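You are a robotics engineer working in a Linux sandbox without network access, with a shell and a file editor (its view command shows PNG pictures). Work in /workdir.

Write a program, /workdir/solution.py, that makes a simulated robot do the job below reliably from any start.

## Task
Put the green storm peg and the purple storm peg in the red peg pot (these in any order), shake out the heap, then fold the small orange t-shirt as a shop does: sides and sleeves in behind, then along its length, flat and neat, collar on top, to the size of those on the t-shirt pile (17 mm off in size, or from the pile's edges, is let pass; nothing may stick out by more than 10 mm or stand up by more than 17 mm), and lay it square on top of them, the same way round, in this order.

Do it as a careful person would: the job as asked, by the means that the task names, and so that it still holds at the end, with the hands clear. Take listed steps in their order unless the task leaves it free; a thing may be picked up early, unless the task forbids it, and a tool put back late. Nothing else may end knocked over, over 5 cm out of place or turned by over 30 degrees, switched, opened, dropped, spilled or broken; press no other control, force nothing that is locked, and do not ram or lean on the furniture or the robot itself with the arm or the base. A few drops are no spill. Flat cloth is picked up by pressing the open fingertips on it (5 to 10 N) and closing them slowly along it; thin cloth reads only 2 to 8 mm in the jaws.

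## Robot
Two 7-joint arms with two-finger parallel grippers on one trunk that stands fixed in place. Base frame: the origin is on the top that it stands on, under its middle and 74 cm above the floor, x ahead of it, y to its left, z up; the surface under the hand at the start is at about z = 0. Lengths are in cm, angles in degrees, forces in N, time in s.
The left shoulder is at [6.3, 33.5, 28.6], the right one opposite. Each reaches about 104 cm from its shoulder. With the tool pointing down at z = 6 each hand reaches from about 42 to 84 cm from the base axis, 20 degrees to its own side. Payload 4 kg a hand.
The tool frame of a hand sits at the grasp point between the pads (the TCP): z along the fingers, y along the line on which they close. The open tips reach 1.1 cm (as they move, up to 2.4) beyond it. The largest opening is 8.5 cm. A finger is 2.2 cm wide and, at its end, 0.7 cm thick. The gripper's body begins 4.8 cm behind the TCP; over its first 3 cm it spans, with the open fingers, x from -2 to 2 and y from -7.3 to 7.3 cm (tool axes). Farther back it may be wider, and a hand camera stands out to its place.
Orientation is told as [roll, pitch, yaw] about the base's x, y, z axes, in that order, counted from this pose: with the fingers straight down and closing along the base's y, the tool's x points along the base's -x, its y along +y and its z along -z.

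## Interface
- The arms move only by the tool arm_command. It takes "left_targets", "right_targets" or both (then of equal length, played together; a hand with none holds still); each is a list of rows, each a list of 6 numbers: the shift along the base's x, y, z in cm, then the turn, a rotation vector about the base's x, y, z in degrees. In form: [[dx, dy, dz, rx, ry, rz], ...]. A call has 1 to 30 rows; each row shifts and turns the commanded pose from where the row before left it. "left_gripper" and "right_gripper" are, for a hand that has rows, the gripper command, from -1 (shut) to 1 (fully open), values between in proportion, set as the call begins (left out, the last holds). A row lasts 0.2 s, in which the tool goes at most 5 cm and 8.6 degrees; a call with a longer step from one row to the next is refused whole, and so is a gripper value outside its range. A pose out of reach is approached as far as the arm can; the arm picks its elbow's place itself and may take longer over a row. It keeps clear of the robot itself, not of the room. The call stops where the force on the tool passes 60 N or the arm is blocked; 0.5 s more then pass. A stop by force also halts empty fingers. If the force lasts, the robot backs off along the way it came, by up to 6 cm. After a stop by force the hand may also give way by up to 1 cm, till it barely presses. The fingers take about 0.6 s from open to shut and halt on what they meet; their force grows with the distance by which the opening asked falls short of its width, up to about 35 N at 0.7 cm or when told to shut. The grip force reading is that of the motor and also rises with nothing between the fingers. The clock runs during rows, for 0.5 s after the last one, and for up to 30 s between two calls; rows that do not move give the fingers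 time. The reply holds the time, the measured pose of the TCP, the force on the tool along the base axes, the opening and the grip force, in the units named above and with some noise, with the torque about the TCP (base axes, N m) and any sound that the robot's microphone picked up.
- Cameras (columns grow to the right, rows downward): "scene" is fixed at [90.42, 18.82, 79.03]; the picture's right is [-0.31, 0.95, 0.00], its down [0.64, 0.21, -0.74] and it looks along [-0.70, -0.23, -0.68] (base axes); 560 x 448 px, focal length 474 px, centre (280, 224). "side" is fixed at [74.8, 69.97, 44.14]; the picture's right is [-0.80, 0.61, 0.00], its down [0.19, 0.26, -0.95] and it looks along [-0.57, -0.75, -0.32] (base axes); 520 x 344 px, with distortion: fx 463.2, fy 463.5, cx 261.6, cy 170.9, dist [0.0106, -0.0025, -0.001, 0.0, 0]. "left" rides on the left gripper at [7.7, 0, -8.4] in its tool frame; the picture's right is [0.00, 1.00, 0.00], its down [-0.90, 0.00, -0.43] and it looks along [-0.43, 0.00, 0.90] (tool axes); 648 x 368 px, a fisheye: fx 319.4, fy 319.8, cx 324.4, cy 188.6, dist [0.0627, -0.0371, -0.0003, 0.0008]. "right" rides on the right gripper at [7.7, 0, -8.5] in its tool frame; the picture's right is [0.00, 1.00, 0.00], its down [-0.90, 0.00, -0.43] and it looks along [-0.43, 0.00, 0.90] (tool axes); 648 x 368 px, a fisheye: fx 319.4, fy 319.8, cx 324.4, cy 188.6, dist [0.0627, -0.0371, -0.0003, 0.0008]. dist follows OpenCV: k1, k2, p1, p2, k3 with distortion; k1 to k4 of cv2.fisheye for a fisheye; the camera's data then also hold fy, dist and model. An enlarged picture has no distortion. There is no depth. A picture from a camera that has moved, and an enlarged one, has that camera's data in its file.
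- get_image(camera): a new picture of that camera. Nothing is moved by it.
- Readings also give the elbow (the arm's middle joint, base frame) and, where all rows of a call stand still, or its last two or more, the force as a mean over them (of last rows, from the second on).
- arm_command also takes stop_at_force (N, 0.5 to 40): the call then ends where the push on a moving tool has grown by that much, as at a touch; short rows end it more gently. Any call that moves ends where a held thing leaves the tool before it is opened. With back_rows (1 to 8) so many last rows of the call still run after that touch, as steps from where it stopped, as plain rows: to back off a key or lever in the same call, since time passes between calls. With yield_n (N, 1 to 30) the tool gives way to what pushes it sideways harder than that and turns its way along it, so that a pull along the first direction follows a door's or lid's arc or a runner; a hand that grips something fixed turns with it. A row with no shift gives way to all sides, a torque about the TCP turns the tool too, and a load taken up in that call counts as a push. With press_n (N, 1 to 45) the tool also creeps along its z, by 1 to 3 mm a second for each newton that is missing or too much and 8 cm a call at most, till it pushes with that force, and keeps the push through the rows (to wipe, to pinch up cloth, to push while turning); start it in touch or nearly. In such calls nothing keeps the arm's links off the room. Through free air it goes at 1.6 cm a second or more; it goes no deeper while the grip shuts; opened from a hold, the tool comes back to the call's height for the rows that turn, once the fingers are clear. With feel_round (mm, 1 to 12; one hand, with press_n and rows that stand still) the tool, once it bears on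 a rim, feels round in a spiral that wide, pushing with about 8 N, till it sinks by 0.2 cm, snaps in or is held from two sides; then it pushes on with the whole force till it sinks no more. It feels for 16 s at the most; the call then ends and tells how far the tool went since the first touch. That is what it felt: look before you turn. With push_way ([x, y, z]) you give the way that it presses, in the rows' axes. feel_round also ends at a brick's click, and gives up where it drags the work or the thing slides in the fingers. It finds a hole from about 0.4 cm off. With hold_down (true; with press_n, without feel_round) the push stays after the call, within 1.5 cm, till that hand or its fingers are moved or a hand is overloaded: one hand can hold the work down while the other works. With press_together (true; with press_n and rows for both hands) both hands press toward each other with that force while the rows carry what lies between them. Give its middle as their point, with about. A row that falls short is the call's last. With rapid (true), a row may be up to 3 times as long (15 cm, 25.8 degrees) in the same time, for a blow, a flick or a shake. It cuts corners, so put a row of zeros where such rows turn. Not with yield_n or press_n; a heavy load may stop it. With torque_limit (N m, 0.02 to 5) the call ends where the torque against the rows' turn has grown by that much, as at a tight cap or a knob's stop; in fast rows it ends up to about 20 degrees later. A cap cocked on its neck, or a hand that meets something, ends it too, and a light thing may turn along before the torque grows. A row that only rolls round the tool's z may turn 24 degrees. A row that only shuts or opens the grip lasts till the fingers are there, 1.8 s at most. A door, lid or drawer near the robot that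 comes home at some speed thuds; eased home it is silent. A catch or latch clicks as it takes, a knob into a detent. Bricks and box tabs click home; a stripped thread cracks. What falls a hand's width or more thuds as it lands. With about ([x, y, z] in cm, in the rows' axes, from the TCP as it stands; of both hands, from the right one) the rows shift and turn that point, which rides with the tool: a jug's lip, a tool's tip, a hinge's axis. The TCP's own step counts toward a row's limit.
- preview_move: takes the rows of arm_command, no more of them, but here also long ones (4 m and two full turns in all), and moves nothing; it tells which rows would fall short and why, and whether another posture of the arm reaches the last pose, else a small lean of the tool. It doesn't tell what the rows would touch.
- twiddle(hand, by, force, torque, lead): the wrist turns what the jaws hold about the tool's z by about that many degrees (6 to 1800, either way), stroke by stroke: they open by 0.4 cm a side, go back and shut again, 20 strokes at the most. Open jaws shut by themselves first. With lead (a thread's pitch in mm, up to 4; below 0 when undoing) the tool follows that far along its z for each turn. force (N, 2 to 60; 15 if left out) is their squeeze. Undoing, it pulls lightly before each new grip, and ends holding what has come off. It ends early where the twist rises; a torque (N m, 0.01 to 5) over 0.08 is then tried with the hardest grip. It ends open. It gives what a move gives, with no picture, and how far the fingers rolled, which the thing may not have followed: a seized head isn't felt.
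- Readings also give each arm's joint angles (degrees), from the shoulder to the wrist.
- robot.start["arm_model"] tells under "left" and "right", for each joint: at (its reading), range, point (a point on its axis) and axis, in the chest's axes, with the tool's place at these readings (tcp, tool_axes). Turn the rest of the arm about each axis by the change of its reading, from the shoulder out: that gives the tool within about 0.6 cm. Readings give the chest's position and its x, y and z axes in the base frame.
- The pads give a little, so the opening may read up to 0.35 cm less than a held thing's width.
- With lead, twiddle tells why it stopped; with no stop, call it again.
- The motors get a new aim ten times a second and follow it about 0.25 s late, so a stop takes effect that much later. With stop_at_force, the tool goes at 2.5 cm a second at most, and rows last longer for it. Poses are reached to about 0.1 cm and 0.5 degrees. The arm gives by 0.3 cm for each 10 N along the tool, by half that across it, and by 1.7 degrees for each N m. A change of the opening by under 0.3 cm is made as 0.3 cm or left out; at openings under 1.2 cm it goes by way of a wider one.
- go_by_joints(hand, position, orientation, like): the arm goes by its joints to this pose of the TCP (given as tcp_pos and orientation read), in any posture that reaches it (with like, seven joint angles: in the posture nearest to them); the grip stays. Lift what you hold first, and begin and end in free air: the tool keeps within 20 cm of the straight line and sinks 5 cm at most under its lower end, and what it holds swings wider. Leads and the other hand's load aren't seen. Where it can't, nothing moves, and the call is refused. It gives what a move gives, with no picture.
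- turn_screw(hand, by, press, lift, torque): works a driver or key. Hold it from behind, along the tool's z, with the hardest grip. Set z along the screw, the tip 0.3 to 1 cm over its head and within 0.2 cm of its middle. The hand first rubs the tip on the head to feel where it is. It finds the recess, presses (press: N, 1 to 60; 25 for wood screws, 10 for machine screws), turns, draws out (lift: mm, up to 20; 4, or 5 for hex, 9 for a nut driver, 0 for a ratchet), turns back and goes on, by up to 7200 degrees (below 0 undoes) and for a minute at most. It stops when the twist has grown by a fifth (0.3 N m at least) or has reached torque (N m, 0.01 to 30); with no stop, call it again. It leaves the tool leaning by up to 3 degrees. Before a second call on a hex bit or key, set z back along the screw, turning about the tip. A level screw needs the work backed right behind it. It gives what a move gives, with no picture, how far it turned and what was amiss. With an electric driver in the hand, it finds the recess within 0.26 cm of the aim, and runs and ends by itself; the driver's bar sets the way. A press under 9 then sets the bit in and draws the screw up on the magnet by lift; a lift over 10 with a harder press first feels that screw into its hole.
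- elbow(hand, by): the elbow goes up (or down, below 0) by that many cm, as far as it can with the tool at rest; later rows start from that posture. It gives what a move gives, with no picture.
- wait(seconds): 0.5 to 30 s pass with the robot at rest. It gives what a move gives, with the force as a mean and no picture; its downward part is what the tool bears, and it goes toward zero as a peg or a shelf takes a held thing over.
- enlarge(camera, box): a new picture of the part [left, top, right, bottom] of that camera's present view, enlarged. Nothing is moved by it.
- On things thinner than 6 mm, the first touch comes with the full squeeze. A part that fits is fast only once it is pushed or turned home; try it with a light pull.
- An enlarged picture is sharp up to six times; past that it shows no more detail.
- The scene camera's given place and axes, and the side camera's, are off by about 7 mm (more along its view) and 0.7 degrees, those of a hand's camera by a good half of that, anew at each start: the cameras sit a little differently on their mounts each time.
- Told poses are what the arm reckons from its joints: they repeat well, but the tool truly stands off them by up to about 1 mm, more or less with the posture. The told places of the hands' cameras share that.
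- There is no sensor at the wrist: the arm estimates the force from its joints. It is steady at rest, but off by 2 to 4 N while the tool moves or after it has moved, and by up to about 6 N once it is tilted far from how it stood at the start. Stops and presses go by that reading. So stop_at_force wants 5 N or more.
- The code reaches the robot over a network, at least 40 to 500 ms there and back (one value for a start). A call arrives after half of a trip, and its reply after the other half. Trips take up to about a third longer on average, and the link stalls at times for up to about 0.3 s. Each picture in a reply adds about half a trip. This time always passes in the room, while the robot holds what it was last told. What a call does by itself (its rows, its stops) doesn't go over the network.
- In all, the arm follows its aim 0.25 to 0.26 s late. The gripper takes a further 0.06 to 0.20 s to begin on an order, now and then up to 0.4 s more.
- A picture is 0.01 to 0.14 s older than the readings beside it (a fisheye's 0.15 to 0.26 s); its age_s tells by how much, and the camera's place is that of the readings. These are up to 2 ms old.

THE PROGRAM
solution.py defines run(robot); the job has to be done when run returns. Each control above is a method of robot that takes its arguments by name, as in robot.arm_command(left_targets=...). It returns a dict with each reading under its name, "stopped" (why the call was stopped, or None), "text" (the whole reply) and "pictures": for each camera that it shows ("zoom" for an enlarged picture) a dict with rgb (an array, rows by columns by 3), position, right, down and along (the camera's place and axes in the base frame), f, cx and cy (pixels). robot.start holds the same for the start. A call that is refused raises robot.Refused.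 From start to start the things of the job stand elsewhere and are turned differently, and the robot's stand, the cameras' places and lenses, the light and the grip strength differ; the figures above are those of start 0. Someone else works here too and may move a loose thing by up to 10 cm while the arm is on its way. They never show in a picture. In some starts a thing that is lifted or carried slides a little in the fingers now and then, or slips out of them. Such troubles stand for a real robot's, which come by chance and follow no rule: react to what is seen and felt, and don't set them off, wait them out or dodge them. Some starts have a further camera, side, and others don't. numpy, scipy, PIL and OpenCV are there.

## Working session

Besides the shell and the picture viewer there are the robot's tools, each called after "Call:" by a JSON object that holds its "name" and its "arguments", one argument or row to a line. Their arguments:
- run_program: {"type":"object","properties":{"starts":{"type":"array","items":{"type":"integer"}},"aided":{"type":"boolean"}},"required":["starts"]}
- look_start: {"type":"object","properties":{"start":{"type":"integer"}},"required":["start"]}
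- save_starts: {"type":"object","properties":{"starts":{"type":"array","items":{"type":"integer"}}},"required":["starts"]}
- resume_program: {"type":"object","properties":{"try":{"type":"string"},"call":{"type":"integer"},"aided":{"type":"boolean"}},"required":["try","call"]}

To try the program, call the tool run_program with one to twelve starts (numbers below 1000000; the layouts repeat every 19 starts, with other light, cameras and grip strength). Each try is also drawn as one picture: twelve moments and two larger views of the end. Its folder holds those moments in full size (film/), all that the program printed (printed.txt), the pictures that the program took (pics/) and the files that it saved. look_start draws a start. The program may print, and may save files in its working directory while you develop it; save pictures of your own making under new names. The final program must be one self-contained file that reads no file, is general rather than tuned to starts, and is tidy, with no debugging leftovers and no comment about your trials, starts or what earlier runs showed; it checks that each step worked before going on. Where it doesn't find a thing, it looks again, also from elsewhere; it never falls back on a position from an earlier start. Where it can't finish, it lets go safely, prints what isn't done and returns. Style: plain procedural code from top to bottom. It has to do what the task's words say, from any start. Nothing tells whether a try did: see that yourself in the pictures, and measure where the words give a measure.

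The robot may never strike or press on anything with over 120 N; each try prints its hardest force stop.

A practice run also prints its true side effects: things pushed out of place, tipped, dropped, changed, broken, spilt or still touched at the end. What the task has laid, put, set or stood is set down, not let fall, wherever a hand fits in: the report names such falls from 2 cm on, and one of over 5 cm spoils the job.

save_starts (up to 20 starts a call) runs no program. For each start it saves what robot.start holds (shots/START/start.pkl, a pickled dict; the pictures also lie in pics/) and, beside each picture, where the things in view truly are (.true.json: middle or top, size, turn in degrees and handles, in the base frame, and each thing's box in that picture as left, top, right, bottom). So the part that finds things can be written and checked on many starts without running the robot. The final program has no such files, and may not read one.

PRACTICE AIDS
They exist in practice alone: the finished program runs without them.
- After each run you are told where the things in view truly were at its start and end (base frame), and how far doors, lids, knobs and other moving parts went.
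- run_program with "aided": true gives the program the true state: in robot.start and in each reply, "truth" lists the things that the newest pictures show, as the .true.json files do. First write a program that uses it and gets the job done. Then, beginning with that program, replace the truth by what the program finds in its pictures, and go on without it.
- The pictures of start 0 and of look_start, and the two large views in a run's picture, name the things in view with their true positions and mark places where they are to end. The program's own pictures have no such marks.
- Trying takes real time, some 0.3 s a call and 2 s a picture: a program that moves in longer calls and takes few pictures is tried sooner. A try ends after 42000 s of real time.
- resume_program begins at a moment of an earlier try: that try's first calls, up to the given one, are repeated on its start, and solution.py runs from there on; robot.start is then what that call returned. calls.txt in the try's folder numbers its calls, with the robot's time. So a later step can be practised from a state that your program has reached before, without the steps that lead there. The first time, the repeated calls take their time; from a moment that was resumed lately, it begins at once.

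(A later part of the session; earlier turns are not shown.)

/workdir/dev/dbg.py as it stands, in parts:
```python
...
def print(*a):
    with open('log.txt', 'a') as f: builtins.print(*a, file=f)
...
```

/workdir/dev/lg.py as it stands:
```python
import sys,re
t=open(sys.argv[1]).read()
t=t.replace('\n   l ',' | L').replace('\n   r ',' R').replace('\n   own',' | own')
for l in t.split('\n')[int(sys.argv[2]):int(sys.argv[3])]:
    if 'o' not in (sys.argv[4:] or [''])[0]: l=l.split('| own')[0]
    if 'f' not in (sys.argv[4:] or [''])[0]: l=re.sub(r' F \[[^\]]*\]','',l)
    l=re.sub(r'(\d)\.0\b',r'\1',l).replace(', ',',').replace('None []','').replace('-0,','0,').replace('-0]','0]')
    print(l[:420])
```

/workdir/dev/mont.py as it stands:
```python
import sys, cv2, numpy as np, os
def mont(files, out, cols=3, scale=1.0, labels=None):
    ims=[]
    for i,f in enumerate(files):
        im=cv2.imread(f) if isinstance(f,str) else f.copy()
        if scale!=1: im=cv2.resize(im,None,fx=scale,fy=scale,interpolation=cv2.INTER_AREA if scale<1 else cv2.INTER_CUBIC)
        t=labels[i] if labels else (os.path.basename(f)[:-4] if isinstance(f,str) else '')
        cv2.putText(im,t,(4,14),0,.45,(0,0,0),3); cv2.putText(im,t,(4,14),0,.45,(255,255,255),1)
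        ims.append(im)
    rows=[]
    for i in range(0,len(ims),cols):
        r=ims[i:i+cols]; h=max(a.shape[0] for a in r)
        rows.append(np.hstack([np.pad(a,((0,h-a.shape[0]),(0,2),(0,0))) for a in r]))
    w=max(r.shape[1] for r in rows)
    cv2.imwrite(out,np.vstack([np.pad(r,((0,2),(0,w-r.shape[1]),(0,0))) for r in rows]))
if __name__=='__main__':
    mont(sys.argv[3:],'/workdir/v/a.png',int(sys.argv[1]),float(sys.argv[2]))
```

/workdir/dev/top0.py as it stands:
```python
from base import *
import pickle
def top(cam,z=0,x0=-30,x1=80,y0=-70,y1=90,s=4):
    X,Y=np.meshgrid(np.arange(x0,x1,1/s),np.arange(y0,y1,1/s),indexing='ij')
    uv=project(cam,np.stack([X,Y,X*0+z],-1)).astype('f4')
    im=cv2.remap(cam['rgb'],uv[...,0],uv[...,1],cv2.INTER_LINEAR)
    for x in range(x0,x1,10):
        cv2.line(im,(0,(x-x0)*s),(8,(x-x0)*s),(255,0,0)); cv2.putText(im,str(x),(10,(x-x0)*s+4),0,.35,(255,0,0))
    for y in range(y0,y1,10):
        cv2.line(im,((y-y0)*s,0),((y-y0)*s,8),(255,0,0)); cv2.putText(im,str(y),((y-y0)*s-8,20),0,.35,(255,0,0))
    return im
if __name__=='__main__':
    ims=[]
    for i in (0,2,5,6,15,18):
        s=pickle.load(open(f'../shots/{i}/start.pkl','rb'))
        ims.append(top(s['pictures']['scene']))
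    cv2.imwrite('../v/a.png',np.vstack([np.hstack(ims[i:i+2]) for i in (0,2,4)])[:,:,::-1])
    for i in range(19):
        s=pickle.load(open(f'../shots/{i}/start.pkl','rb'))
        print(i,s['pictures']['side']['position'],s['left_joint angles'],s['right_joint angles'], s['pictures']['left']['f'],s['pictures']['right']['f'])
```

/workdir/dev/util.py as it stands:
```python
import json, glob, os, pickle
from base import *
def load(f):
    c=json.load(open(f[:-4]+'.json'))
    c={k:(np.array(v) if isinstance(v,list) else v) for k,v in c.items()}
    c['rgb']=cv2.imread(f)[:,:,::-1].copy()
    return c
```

View /workdir/v/a.png

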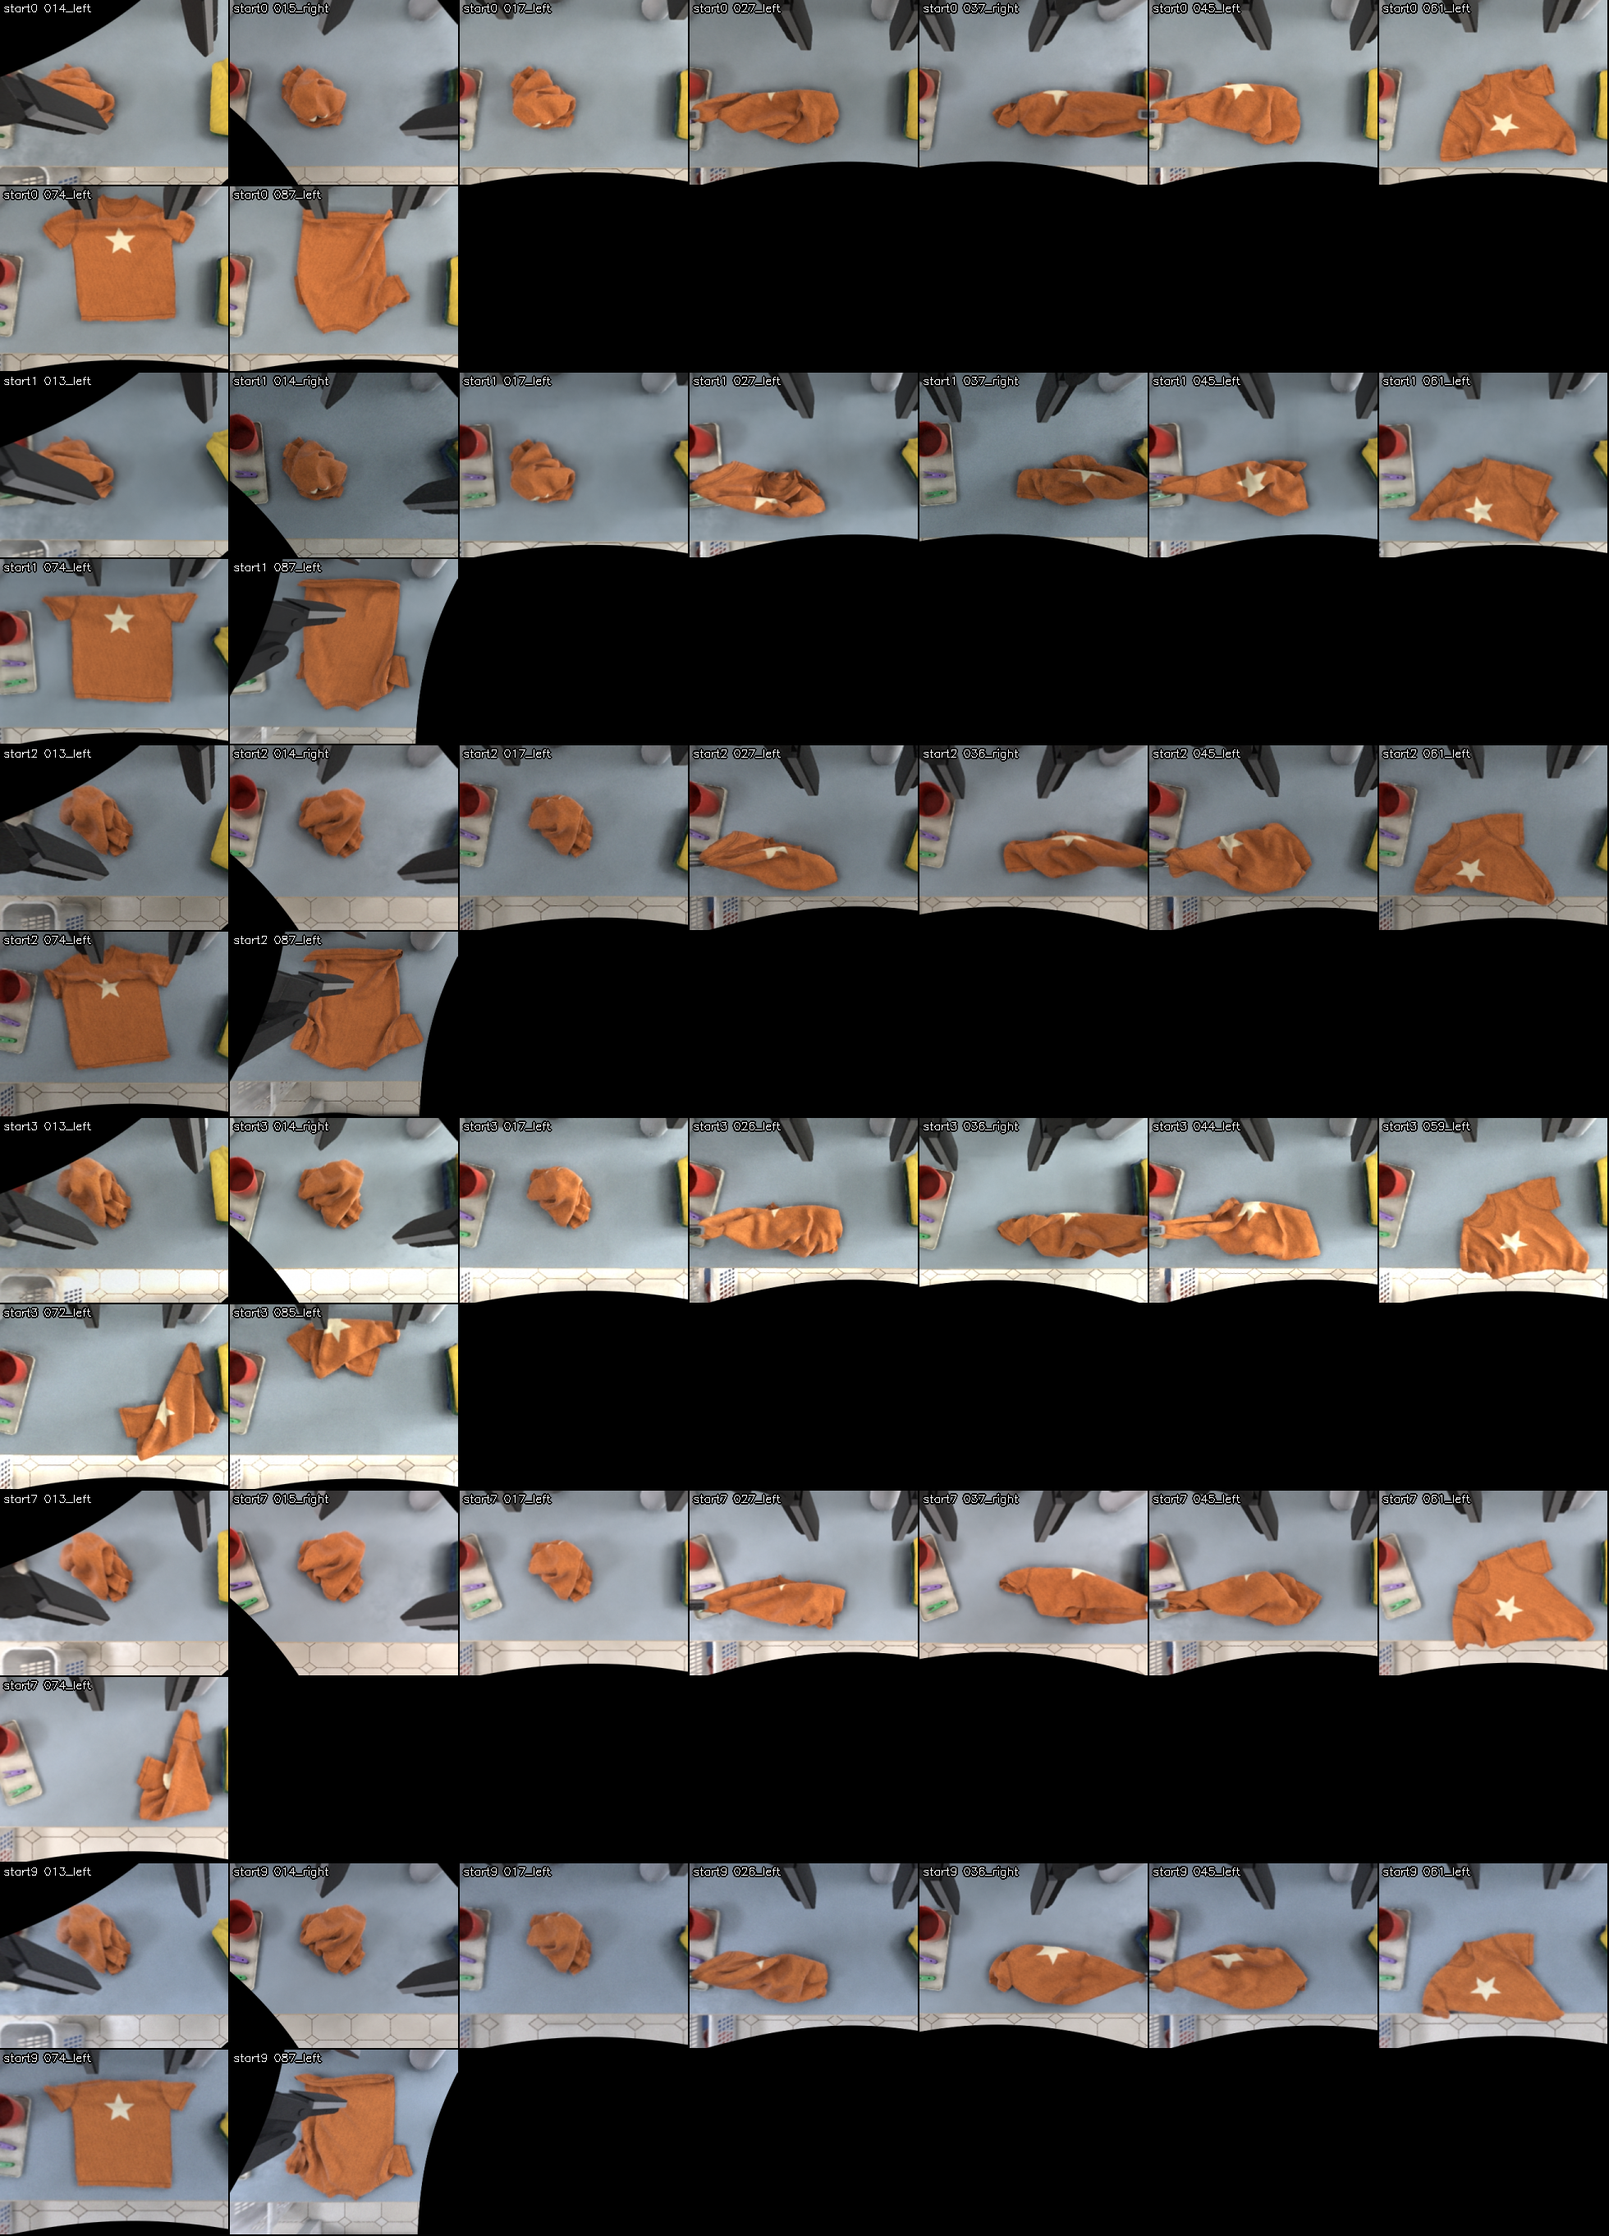

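View /workdir/start0/pics/000_scene.png

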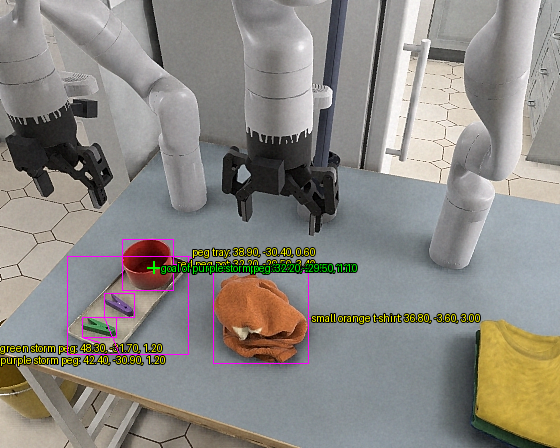

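```bash
cd /workdir/dev; cat > t1.py <<'E'
from _b import *
from util import load
from top0 import top
from mont import mont
ims=[]
for f in ['005_start0/pics/074_left','005_start9/pics/074_left','005_start7/pics/061_left','005_start0/pics/061_left']:
    ims.append(top(load('../runs/'+f+'.png'),0.3,4,60,-26,40,12)[:,:,::-1].copy())
mont(ims,'../v/a.png',2)
E
python3 t1.py; python3 -c "
import json
for t in json.load(open('/workdir/shots/0/pics/000_scene.true.json'))['things']: print(t)
"; python3 lg.py ../runs/005_start0/log.txt 28 60 of
```

```text
{'name': 'green storm peg', 'centre': [48.3, -31.7, 1.2], 'size': [7.0, 2.1, 1.6], 'yaw': -92.0, 'tilt': 0, 'foot_top_z': [0.4, 2.0], 'box': [82, 317, 116, 337]}
{'name': 'red peg pot', 'centre': [32.2, -29.5, 3.4], 'size': [10.2, 10.2, 6.0], 'yaw': 172.0, 'tilt': 0, 'foot_top_z': [0.4, 6.4], 'box': [122, 239, 173, 290]}
{'name': 'purple storm peg', 'centre': [42.4, -30.9, 1.2], 'size': [7.0, 2.1, 1.6], 'yaw': -106.0, 'tilt': 0, 'foot_top_z': [0.4, 2.0], 'box': [104, 293, 134, 317]}
{'name': 'small orange t-shirt', 'centre': [36.8, -3.6, 3.0], 'corners': [[35.0, -13.1, 0.3], [45.6, -2.3, 0.9], [36.9, 7.2, 1.1], [25.4, -7.6, 0.8]], 'top_z': 9.8, 'own_corners': [[36.0, 3.5, 0.2], [36.6, -2.0, 0.1], [26.6, -7.2, 0.1], [44.3, 2.4, 0.1]], 'lies_open': 0.2, 'neck': [34.1, -12.2, 0.4], 'box': [213, 272, 308, 363]}
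{'name': 'peg tray', 'centre': [38.9, -30.4, 0.6], 'size': [12.0, 26.0, 1.1], 'yaw': 82.0, 'tilt': 0, 'foot_top_z': [0.0, 1.1], 'box': [67, 256, 188, 354]}
== lifted real 808 t 105.5  | L[44,29.9,33,179.8,-0.2,-19.8] F [-0.3,-1.1,0] w 0.33 q [-62,32,-82,91,13,78,-19] R[44,-15,33,186.4,0,19.9] F [-0.2,1.4,1.2] w 0.27 q [-38,26,-72,92,8,70,-26] | own [[47.2,9.5,11.5],[48.9,31.1,28.9],[40.6,22.2,6.6],[43,-14.3,30.5]] neck [40.5,-0.4,10.4] open 0.25 top 32.4
== shaken real 847 t 109.5  | L[34,29.9,33,179.8,-0.1,-20.2] F [0.5,-0.4,-2] w 0.33 q [-88,29,-104,106,9,76,-18] R[34,-14.9,33,185.9,0,19.9] F [0.7,0.4,0.4] w 0.27 q [-67,14,-96,106,-4,66,-21] | own [[37.8,9.6,11.5],[38.8,31.1,28.9],[30.6,22.3,6.4],[33,-14.1,30.5]] neck [30.9,-0.3,10.3] open 0.24 top 32.4
== laid real 904 t 115.4  | L[50,30.8,4.4,179.5,0,0.1] F [-0.4,-4,-0.8] w 0.33 q [-25,48,-43,106,46,46,-42] R[50,-15.7,4.3,186.6,0.1,0.2] F [-2.3,4.5,1.8] w 0.27 q [0,47,-33,100,35,44,-45] | own [[37.1,9.3,0.1],[52.3,31.2,0.1],[26.4,21.7,0.5],[49,-15.9,1.7]] neck [30.7,0.1,0.2] open 0.61 top 3.6
== released real 927 t 118.7  | L[52,31,16.5,180,0,0.1] F [-0.2,-1.2,-2.7] w 3.99 q [-30,40,-52,95,34,63,-33] R[52,-15.9,16.4,186.6,0.1,0.1] F [-0.3,0.3,0] w 3.99 q [-4,38,-40,89,27,62,-36] | own [[37.1,11,0.1],[52.4,31.6,0.1],[25.7,22.6,0.1],[54.5,-10.2,0.8]] neck [31.5,1.3,0.2] open 0.61 top 3.4
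== look real 929 t 121.8  | L[29.9,11.4,51.9,179.7,14.1,0.1] F [-0.6,-1.3,-1.4] w 3.99 q [-43,-13,-70,70,-5,102,-29] R[37.9,-32,44.9,199.7,-0.1,-0.3] F [-1.2,1.1,0.3] w 3.99 q [-44,4,-49,78,3,100,15] | own [[37.1,11,0.1],[52.4,31.6,0.1],[25.7,22.6,0.1],[54.5,-10.2,0.8]] neck [31.5,1.3,0.2] open 0.61 top 3.4
== down real 943 t 130.1  | L[26.8,22.6,3,90.6,-2.4,1.5] F [0.2,0.4,-1.1] w 3.99 q [13,32,-18,142,44,14,18] R[54.2,-9.1,2.8,201.5,0,-0.2] F [-1.9,0.5,1.7] w 3.99 q [6,55,-36,85,38,52,-34] | own [[37.1,11,0.1],[52.4,31.6,0.1],[25.9,22.5,0.1],[54.5,-10.2,0.8]] neck [31.5,1.3,0.2] open 0.61 top 3.4
== press real 955 t 131.5  | L[26.9,22.7,2.6,90.6,-2.3,1.4] F [0.3,-0.5,2.6] w 3.99 q [14,32,-16,143,45,12,17] R[54.1,-9.1,2.5,201.5,-0.1,-0.1] F [-0.8,0.3,1.7] w 3.99 q [6,56,-36,86,38,52,-34] | own [[37.1,11,0.1],[52.4,31.6,0.1],[26,22.5,0.1],[54.4,-10.2,0.8]] neck [31.5,1.3,0.2] open 0.6 top 3.4
== shut real 988 t 134.4  | L[26.9,22.6,2.6,90.8,-2.5,1.3] F [1.2,1.1,7.1] w 0.39 q [13,32,-17,143,44,13,17] R[54.2,-9,2.6,201.5,0,-0.1] F [-2.6,-0.6,7.2] w 0.27 q [7,56,-36,86,38,52,-34] | own [[36.9,11,0.1],[51.7,32,0.1],[26.8,23,0.6],[54.1,-9.1,0.8]] neck [31.9,0.7,0.2] open 0.61 top 3.3
== lifted real 1025 t 138.1  | L[44,28.4,37.9,20.1,0.2,-20.1] F [-0.7,-1,-2.8] w 0.36 q [-60,37,-95,84,20,87,129] R[43.9,-13.5,37.8,163.4,0.1,19.8] F [0.1,0.8,-0.2] w 0.27 q [-25,17,-52,84,-5,77,-40] | own [[45.6,-4.1,3.2],[42.5,24.6,3.7],[44.3,27.9,35.9],[43.8,-12.9,36.1]] neck [36.2,8.1,26.3] open 0.25 top 37.6
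== laid real 1081 t 143.8  | L[18,29.5,4.5,19.9,-23.9,7.2] F [1.1,-0.7,-1.3] w 0.36 q [-21,48,-54,141,46,45,86] R[18,-14.6,4.4,162.6,-2.9,-4] F [0.2,0.9,0] w 0.27 q [41,29,-20,142,30,18,-106] | own [[47,-3.4,0.3],[46.4,26.2,0.8],[17.4,30,2.6],[17.8,-14.8,2.7]] neck [8.3,7.9,0.2] open 0.89 top 4.8
== released real 1096 t 146.4  | L[20,29.5,16.4,19.9,-23.7,7.1] F [1.1,0.4,-3.7] w 4.08 q [-40,32,-76,130,24,68,106] R[20,-14.6,16.5,163,-2.6,-3.9] F [-0.5,0.6,-1.1] w 3.99 q [16,9,-41,130,8,48,-79] | own [[46.8,-3.4,0.3],[46.4,26.2,0.8],[14.5,31.3,0.7],[16.7,-15.5,0.9]] neck [8.1,8.2,0.2] open 0.91 top 2.8
== look real 1100 t 151.6  | L[30,11.5,52.1,180.2,14.1,-0.3] F [0.8,0.5,-2.5] w 4.08 q [-88,3,-140,71,13,102,-48] R[38.1,-32,45,199.8,-0.1,0] F [-1.5,1.1,-1.6] w 3.99 q [-10,2,-12,78,0,100,18] | own [[46.8,-3.4,0.3],[46.4,26.2,0.8],[14.5,31.3,0.7],[16.7,-15.5,0.9]] neck [8.1,8.2,0.2] open 0.91 top 2.8
== down real 1112 t 159.1  | L[45.6,25.4,2.9,134.8,-0.1,0.2] F [-0.1,0.6,-1.3] w 4.08 q [-149,-42,-146,114,-39,36,74] R[46,-2.4,2.9,224.8,-0.1,-0.1] F [-0.4,0.5,0.1] w 3.99 q [23,49,-24,94,26,44,-14] | own [[46.7,-3.5,0.3],[46.4,26.4,0.7],[14.5,31.3,0.7],[16.7,-15.5,0.9]] neck [8.1,8.2,0.2] open 0.91 top 2.8
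== press real 1122 t 160.4  | L[45.6,25.3,2.4,134.8,-0.1,0] F [-1.1,1,4.9] w 4.08 q [-150,-43,-147,114,-40,35,75] R[46,-2.3,2.4,224.8,-0.1,-0.1] F [-0.3,-0.1,2.7] w 3.99 q [23,49,-24,94,27,43,-14] | own [[46.2,-3.7,0.3],[46.3,26.3,0.9],[14.5,31.3,0.7],[16.7,-15.5,0.9]] neck [8.1,8.2,0.2] open 0.91 top 2.8
== shut real 1142 t 162.4  | L[45.6,25.2,2.6,134.3,-0.1,-0.3] F [0.6,-2.4,5.9] w 0.27 q [-150,-42,-147,114,-40,36,75] R[45.9,-2.2,2.6,224.9,-0.1,0.2] F [-3,1.3,7.2] w 0.33 q [23,49,-24,94,26,43,-14] | own [[45.1,-3.1,0.9],[45.6,25.4,1.1],[15.1,30.9,0.8],[17.2,-15.1,0.9]] neck [8,8.3,0.2] open 0.93 top 3
== lifted real 1191 t 167.2  | L[43.9,20.1,47.6,225.3,-0.4,-19.9] F [0.5,-1.2,-2.5] w 0.27 q [-136,-19,-112,66,-38,111,-35] R[44,-5.2,47.6,135.4,-0.5,20.2] F [0,1.9,-0.5] w 0.33 q [13,17,-17,60,-13,94,-76] | own [[42.9,-3.7,46.3],[43.7,19.5,46.3],[43.8,21.8,14.3],[44.1,-8.2,14.4]] neck [42.8,5.8,5.7] open 0.16 top 47.4
== laid real 1257 t 173.9  | L[14.2,21,4.6,224.8,-10.8,16.3] F [0.3,-6.6,0.6] w 0.27 q [-85,-45,-117,142,-46,46,-37] R[14.2,-5.8,4.7,135.2,0.4,0.6] F [0.6,6.2,2] w 0.33 q [68,28,-7,136,14,16,-132] | own [[13.1,-4.9,3],[13.8,21.3,3.2],[40.9,26.4,1.3],[42.2,-6.4,0.5]] neck [50.5,5.2,0.3] open 0.7 top 4.6
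== released real 1279 t 176.5  | L[16.2,21.1,16.5,224.9,-11.1,16.6] F [0,0.6,-1.4] w 3.96 q [-68,-31,-94,131,-21,66,-54] R[16.2,-6.1,16.6,135.3,0.1,-0.3] F [-0.4,0.8,-1.4] w 3.99 q [56,10,-15,126,4,44,-118] | own [[15,-6.6,1.4],[12.9,22.2,2.5],[40.9,26.4,1.3],[42.2,-6.4,0.5]] neck [50.4,5.2,0.3] open 0.71 top 3.5
== look real 1283 t 180.2  | L[29.9,11.4,52,180.2,14,-0.1] F [0.1,-0.5,-2.8] w 3.96 q [-33,-8,-70,70,1,101,-37] R[38,-32,45,199.7,-0.1,0.3] F [-1.4,1.2,-0.6] w 3.99 q [18,1,17,79,-1,100,19] | own [[14.9,-6.6,1.5],[12.9,22.2,2.5],[40.9,26.4,1.3],[42.2,-6.4,0.5]] neck [50.4,5.2,0.3] open 0.71 top 3.5
wall 1798846341.8366823
```

View /workdir/v/a.png

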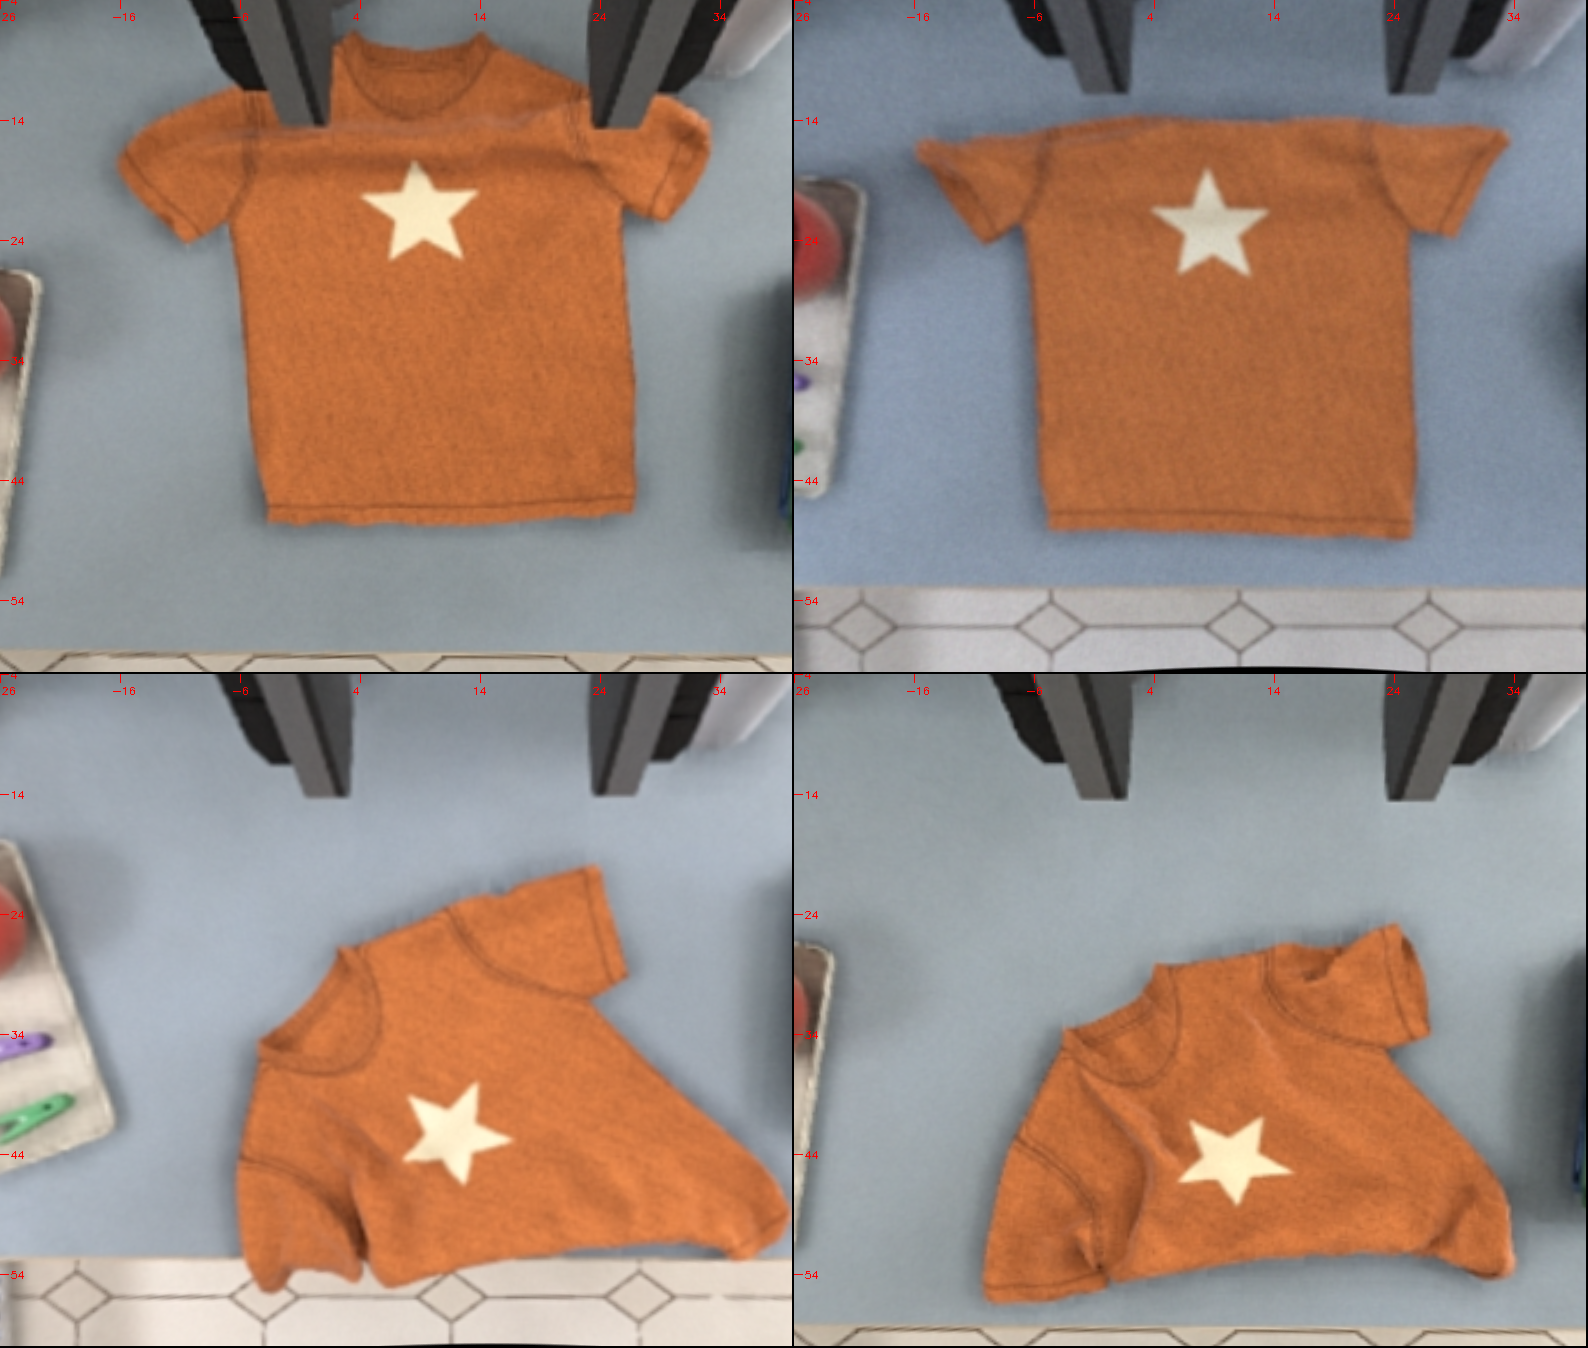

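```bash
cd /workdir/dev; for s in 0 1 2 3 7 9; do head -1 ../runs/005_start$s/log.txt; grep -E "^(yc|tip|span)" ../runs/005_start$s/log.txt; done; cat ../runs/005_start0/pics/006_right.json; echo; python3 mont.py 3 0.8 ../runs/005_start7/pics/0{06,07,10,11,13,15}*.png; ls ../runs/005_start7/pics/*.png | head -14
python3 - <<'E'
import json,glob,numpy as np
for i in range(19):
    T={}
    for f in glob.glob(f'/workdir/shots/{i}/pics/*.true.json'):
        for t in json.load(open(f))['things']: T[t['name']]=t
    g=lambda k:next((t for n,t in T.items() if k in n),None)
    print(i,[(k,g(k)['centre'][:2],g(k).get('yaw')) if g(k) else None for k in ('pot','tray','purple','green storm','yellow','orange')], g('orange') and g('orange')['top_z'])
E
```

```text
wall 1798845056.3991292 {'scoop': True, 'w': 4.0, 'dx': 0.0}
yc 7.4999999999999964
tip [42.2 18.2] [-0.19773965 -0.98025457] length 43.76175498992907
tip [41.  -6.2] [0.10392569 0.99458506] length 46.65180077431394
tip [45.  18.8] [-0.14318517 -0.98969592] length 44.63751723204191
span 48.84
wall 1798845056.2275054 {'scoop': False, 'w': 3.5, 'dx': 0.0}
yc 9.0
tip [48.4 13.8] [-0.46295306 -0.8863828 ] length 39.04337618115359
tip [44.   1.8] [-0.61845996  0.78581631] length 40.49611942526459
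tip [47.8 21.4] [-0.49972245 -0.86618559] length 46.15694262517228
span 48.99
wall 1798845056.7728994 {'scoop': False, 'w': 3.5, 'dx': 0.0}
yc 10.100000000000001
tip [47.8 17.8] [-0.45758844 -0.88916411] length 41.72896468528401
tip [38.4 -2.6] [0.23643733 0.97164674] length 45.774467151866844
tip [42.8 22.4] [-0.22773869 -0.97372228] length 45.347137083503675
span 51.949999999999996
wall 1798845055.8784685 {'scoop': True, 'w': 4.0, 'dx': 0.0}
yc 9.5
tip [41.  19.4] [-0.21759823 -0.97603843] length 42.956099587178095
tip [39.6 -4.6] [0.20821854 0.97808233] length 47.18174283166404
tip [48.  25.2] [-0.47888606 -0.87787707] length 49.48050784881067
span 53.17999999999999
wall 1798845057.008138 {'scoop': True, 'w': 4.0, 'dx': 0.0}
yc 9.5
tip [36.8 20.4] [ 0.41307945 -0.91069499] length 44.205702740917346
tip [33.6 -4. ] [0.15656124 0.98766825] length 47.091586647109075
tip [38.6 25.8] [ 0.19635213 -0.98053345] length 49.44414785490998
span 54.19
wall 1798845055.7568827 {'scoop': False, 'w': 3.5, 'dx': 0.0}
yc 9.299999999999997
tip [45.4 14.2] [-0.38256978 -0.9239266 ] length 38.44760271094913
tip [39.4 -7.4] [0.13368479 0.9910239 ] length 49.67582765362305
tip [41.8 21. ] [ 0.07977808 -0.99681265] length 44.69568993405377
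span 46.81
{"position": [37.31, -14.95, 59.92], "right": [-0.0024, -1.0, 0.006], "down": [-0.9795, 0.0036, 0.2012], "along": [-0.2013, -0.0054, -0.9795], "f": 319.4, "cx": 324.4, "cy": 188.6, "fy": 319.8, "dist": [0.0627, -0.0371, -0.0003, 0.0008], "model": "fisheye", "age_s": 0.222}
../runs/005_start7/pics/000_left.png
../runs/005_start7/pics/000_right.png
../runs/005_start7/pics/000_scene.png
../runs/005_start7/pics/000_side.png
../runs/005_start7/pics/006_right.png
../runs/005_start7/pics/007_left.png
../runs/005_start7/pics/010_left.png
../runs/005_start7/pics/011_right.png
../runs/005_start7/pics/013_left.png
../runs/005_start7/pics/015_right.png
../runs/005_start7/pics/017_left.png
../runs/005_start7/pics/027_left.png
../runs/005_start7/pics/037_right.png
../runs/005_start7/pics/045_left.png
0 [('pot', [32.2, -29.5], 172.0), ('tray', [38.9, -30.4], 82.0), ('purple', [42.4, -30.9], -106.0), ('green storm', [48.3, -31.7], -92.0), None, ('orange', [36.8, -3.6], None)] 9.8
1 [('pot', [27.4, -25.3], -175.0), ('tray', [34.2, -24.7], 95.0), ('purple', [37.6, -24.4], -93.0), ('green storm', [43.6, -23.9], -79.0), None, ('orange', [36.8, -3.6], None)] 9.8
2 [('pot', [23.2, -25.0], 168.0), ('tray', [29.8, -26.4], 78.0), ('purple', [33.3, -27.1], -110.0), ('green storm', [39.1, -28.3], -96.0), ('yellow', [35.2, 49.3], 69.0), ('orange', [29.2, 3.2], None)] 9.8
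3 [('pot', [26.1, -25.6], 166.0), ('tray', [32.7, -27.3], 76.0), ('purple', [36.1, -28.1], -112.0), ('green storm', [41.9, -29.6], -98.0), None, ('orange', [29.2, 3.1], None)] 9.8
4 [('pot', [21.6, -30.9], -171.0), ('tray', [28.3, -29.9], 99.0), ('purple', [31.8, -29.3], -89.0), ('green storm', [37.7, -28.4], -75.0), None, ('orange', [29.2, -6.9], None)] 9.8
5 [('pot', [27.8, -24.3], 173.0), ('tray', [34.5, -25.2], 83.0), ('purple', [38.0, -25.6], -105.0), ('green storm', [44.0, -26.4], -91.0), ('yellow', [39.8, 42.4], 94.0), ('orange', [34.2, -1.9], None)] 9.8
6 [('pot', [21.3, -33.8], -174.0), ('tray', [28.0, -33.1], 96.0), ('purple', [31.5, -32.8], -92.0), ('green storm', [37.5, -32.2], -78.0), None, ('orange', [29.2, -1.8], None)] 9.8
7 [('pot', [25.7, -28.9], -160.0), ('tray', [32.1, -26.6], 110.0), ('purple', [35.4, -25.4], -78.0), ('green storm', [41.1, -23.4], -64.0), ('yellow', [30.5, 49.5], 88.0), ('orange', [29.2, 3.1], None)] 9.8
8 [('pot', [22.7, -26.0], 177.0), ('tray', [29.5, -26.4], 87.0), ('purple', [33.0, -26.7], -101.0), ('green storm', [39.0, -27.0], -87.0), None, ('orange', [29.2, 3.1], None)] 9.8
9 [('pot', [25.2, -26.3], 173.0), ('tray', [31.9, -27.2], 83.0), ('purple', [35.4, -27.6], -105.0), ('green storm', [41.4, -28.4], -91.0), None, ('orange', [29.2, 3.1], None)] 9.8
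10 [('pot', [22.3, -33.4], 169.0), ('tray', [29.0, -34.7], 79.0), ('purple', [32.4, -35.4], -109.0), ('green storm', [38.3, -36.5], -95.0), None, ('orange', [31.8, -8.6], None)] 9.8
11 [('pot', [26.7, -24.9], -178.0), ('tray', [33.5, -24.6], 92.0), ('purple', [37.0, -24.5], -96.0), ('green storm', [43.0, -24.3], -82.0), ('yellow', [35.9, 43.1], 85.0), ('orange', [34.2, -1.9], None)] 9.8
12 [('pot', [30.4, -34.0], 172.0), ('tray', [37.1, -34.9], 82.0), ('purple', [40.6, -35.4], -106.0), ('green storm', [46.5, -36.2], -92.0), None, ('orange', [34.2, -6.9], None)] 9.8
13 [('pot', [23.6, -23.6], 165.0), ('tray', [30.2, -25.4], 75.0), ('purple', [33.6, -26.3], -113.0), ('green storm', [39.4, -27.9], -99.0), None, ('orange', [31.8, 1.4], None)] 9.8
14 [('pot', [26.8, -34.0], 164.0), ('tray', [33.4, -36.0], 74.0), ('purple', [36.7, -36.9], -114.0), ('green storm', [42.5, -38.6], -100.0), None, ('orange', [29.2, -6.9], None)] 9.8
15 [('pot', [27.9, -19.8], 160.0), ('tray', [34.3, -22.1], 70.0), ('purple', [37.5, -23.4], -118.0), ('green storm', [43.2, -25.4], -104.0), ('yellow', [34.5, 49.5], 98.0), ('orange', [36.8, 1.4], None)] 9.8
16 [('pot', [25.7, -26.9], -174.0), ('tray', [32.4, -26.1], 96.0), ('purple', [35.9, -25.7], -92.0), ('green storm', [41.9, -25.1], -78.0), None, ('orange', [31.8, 1.4], None)] 9.8
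17 [('pot', [24.2, -27.6], -172.0), ('tray', [30.9, -26.6], 98.0), ('purple', [34.4, -26.1], -90.0), ('green storm', [40.3, -25.3], -76.0), None, ('orange', [31.8, 1.4], None)] 9.8
18 [('pot', [29.3, -33.6], -161.0), ('tray', [35.8, -31.4], 109.0), ('purple', [39.1, -30.3], -79.0), ('green storm', [44.8, -28.3], -65.0), ('yellow', [40.5, 37.3], 99.0), ('orange', [34.2, -6.9], None)] 9.8
```

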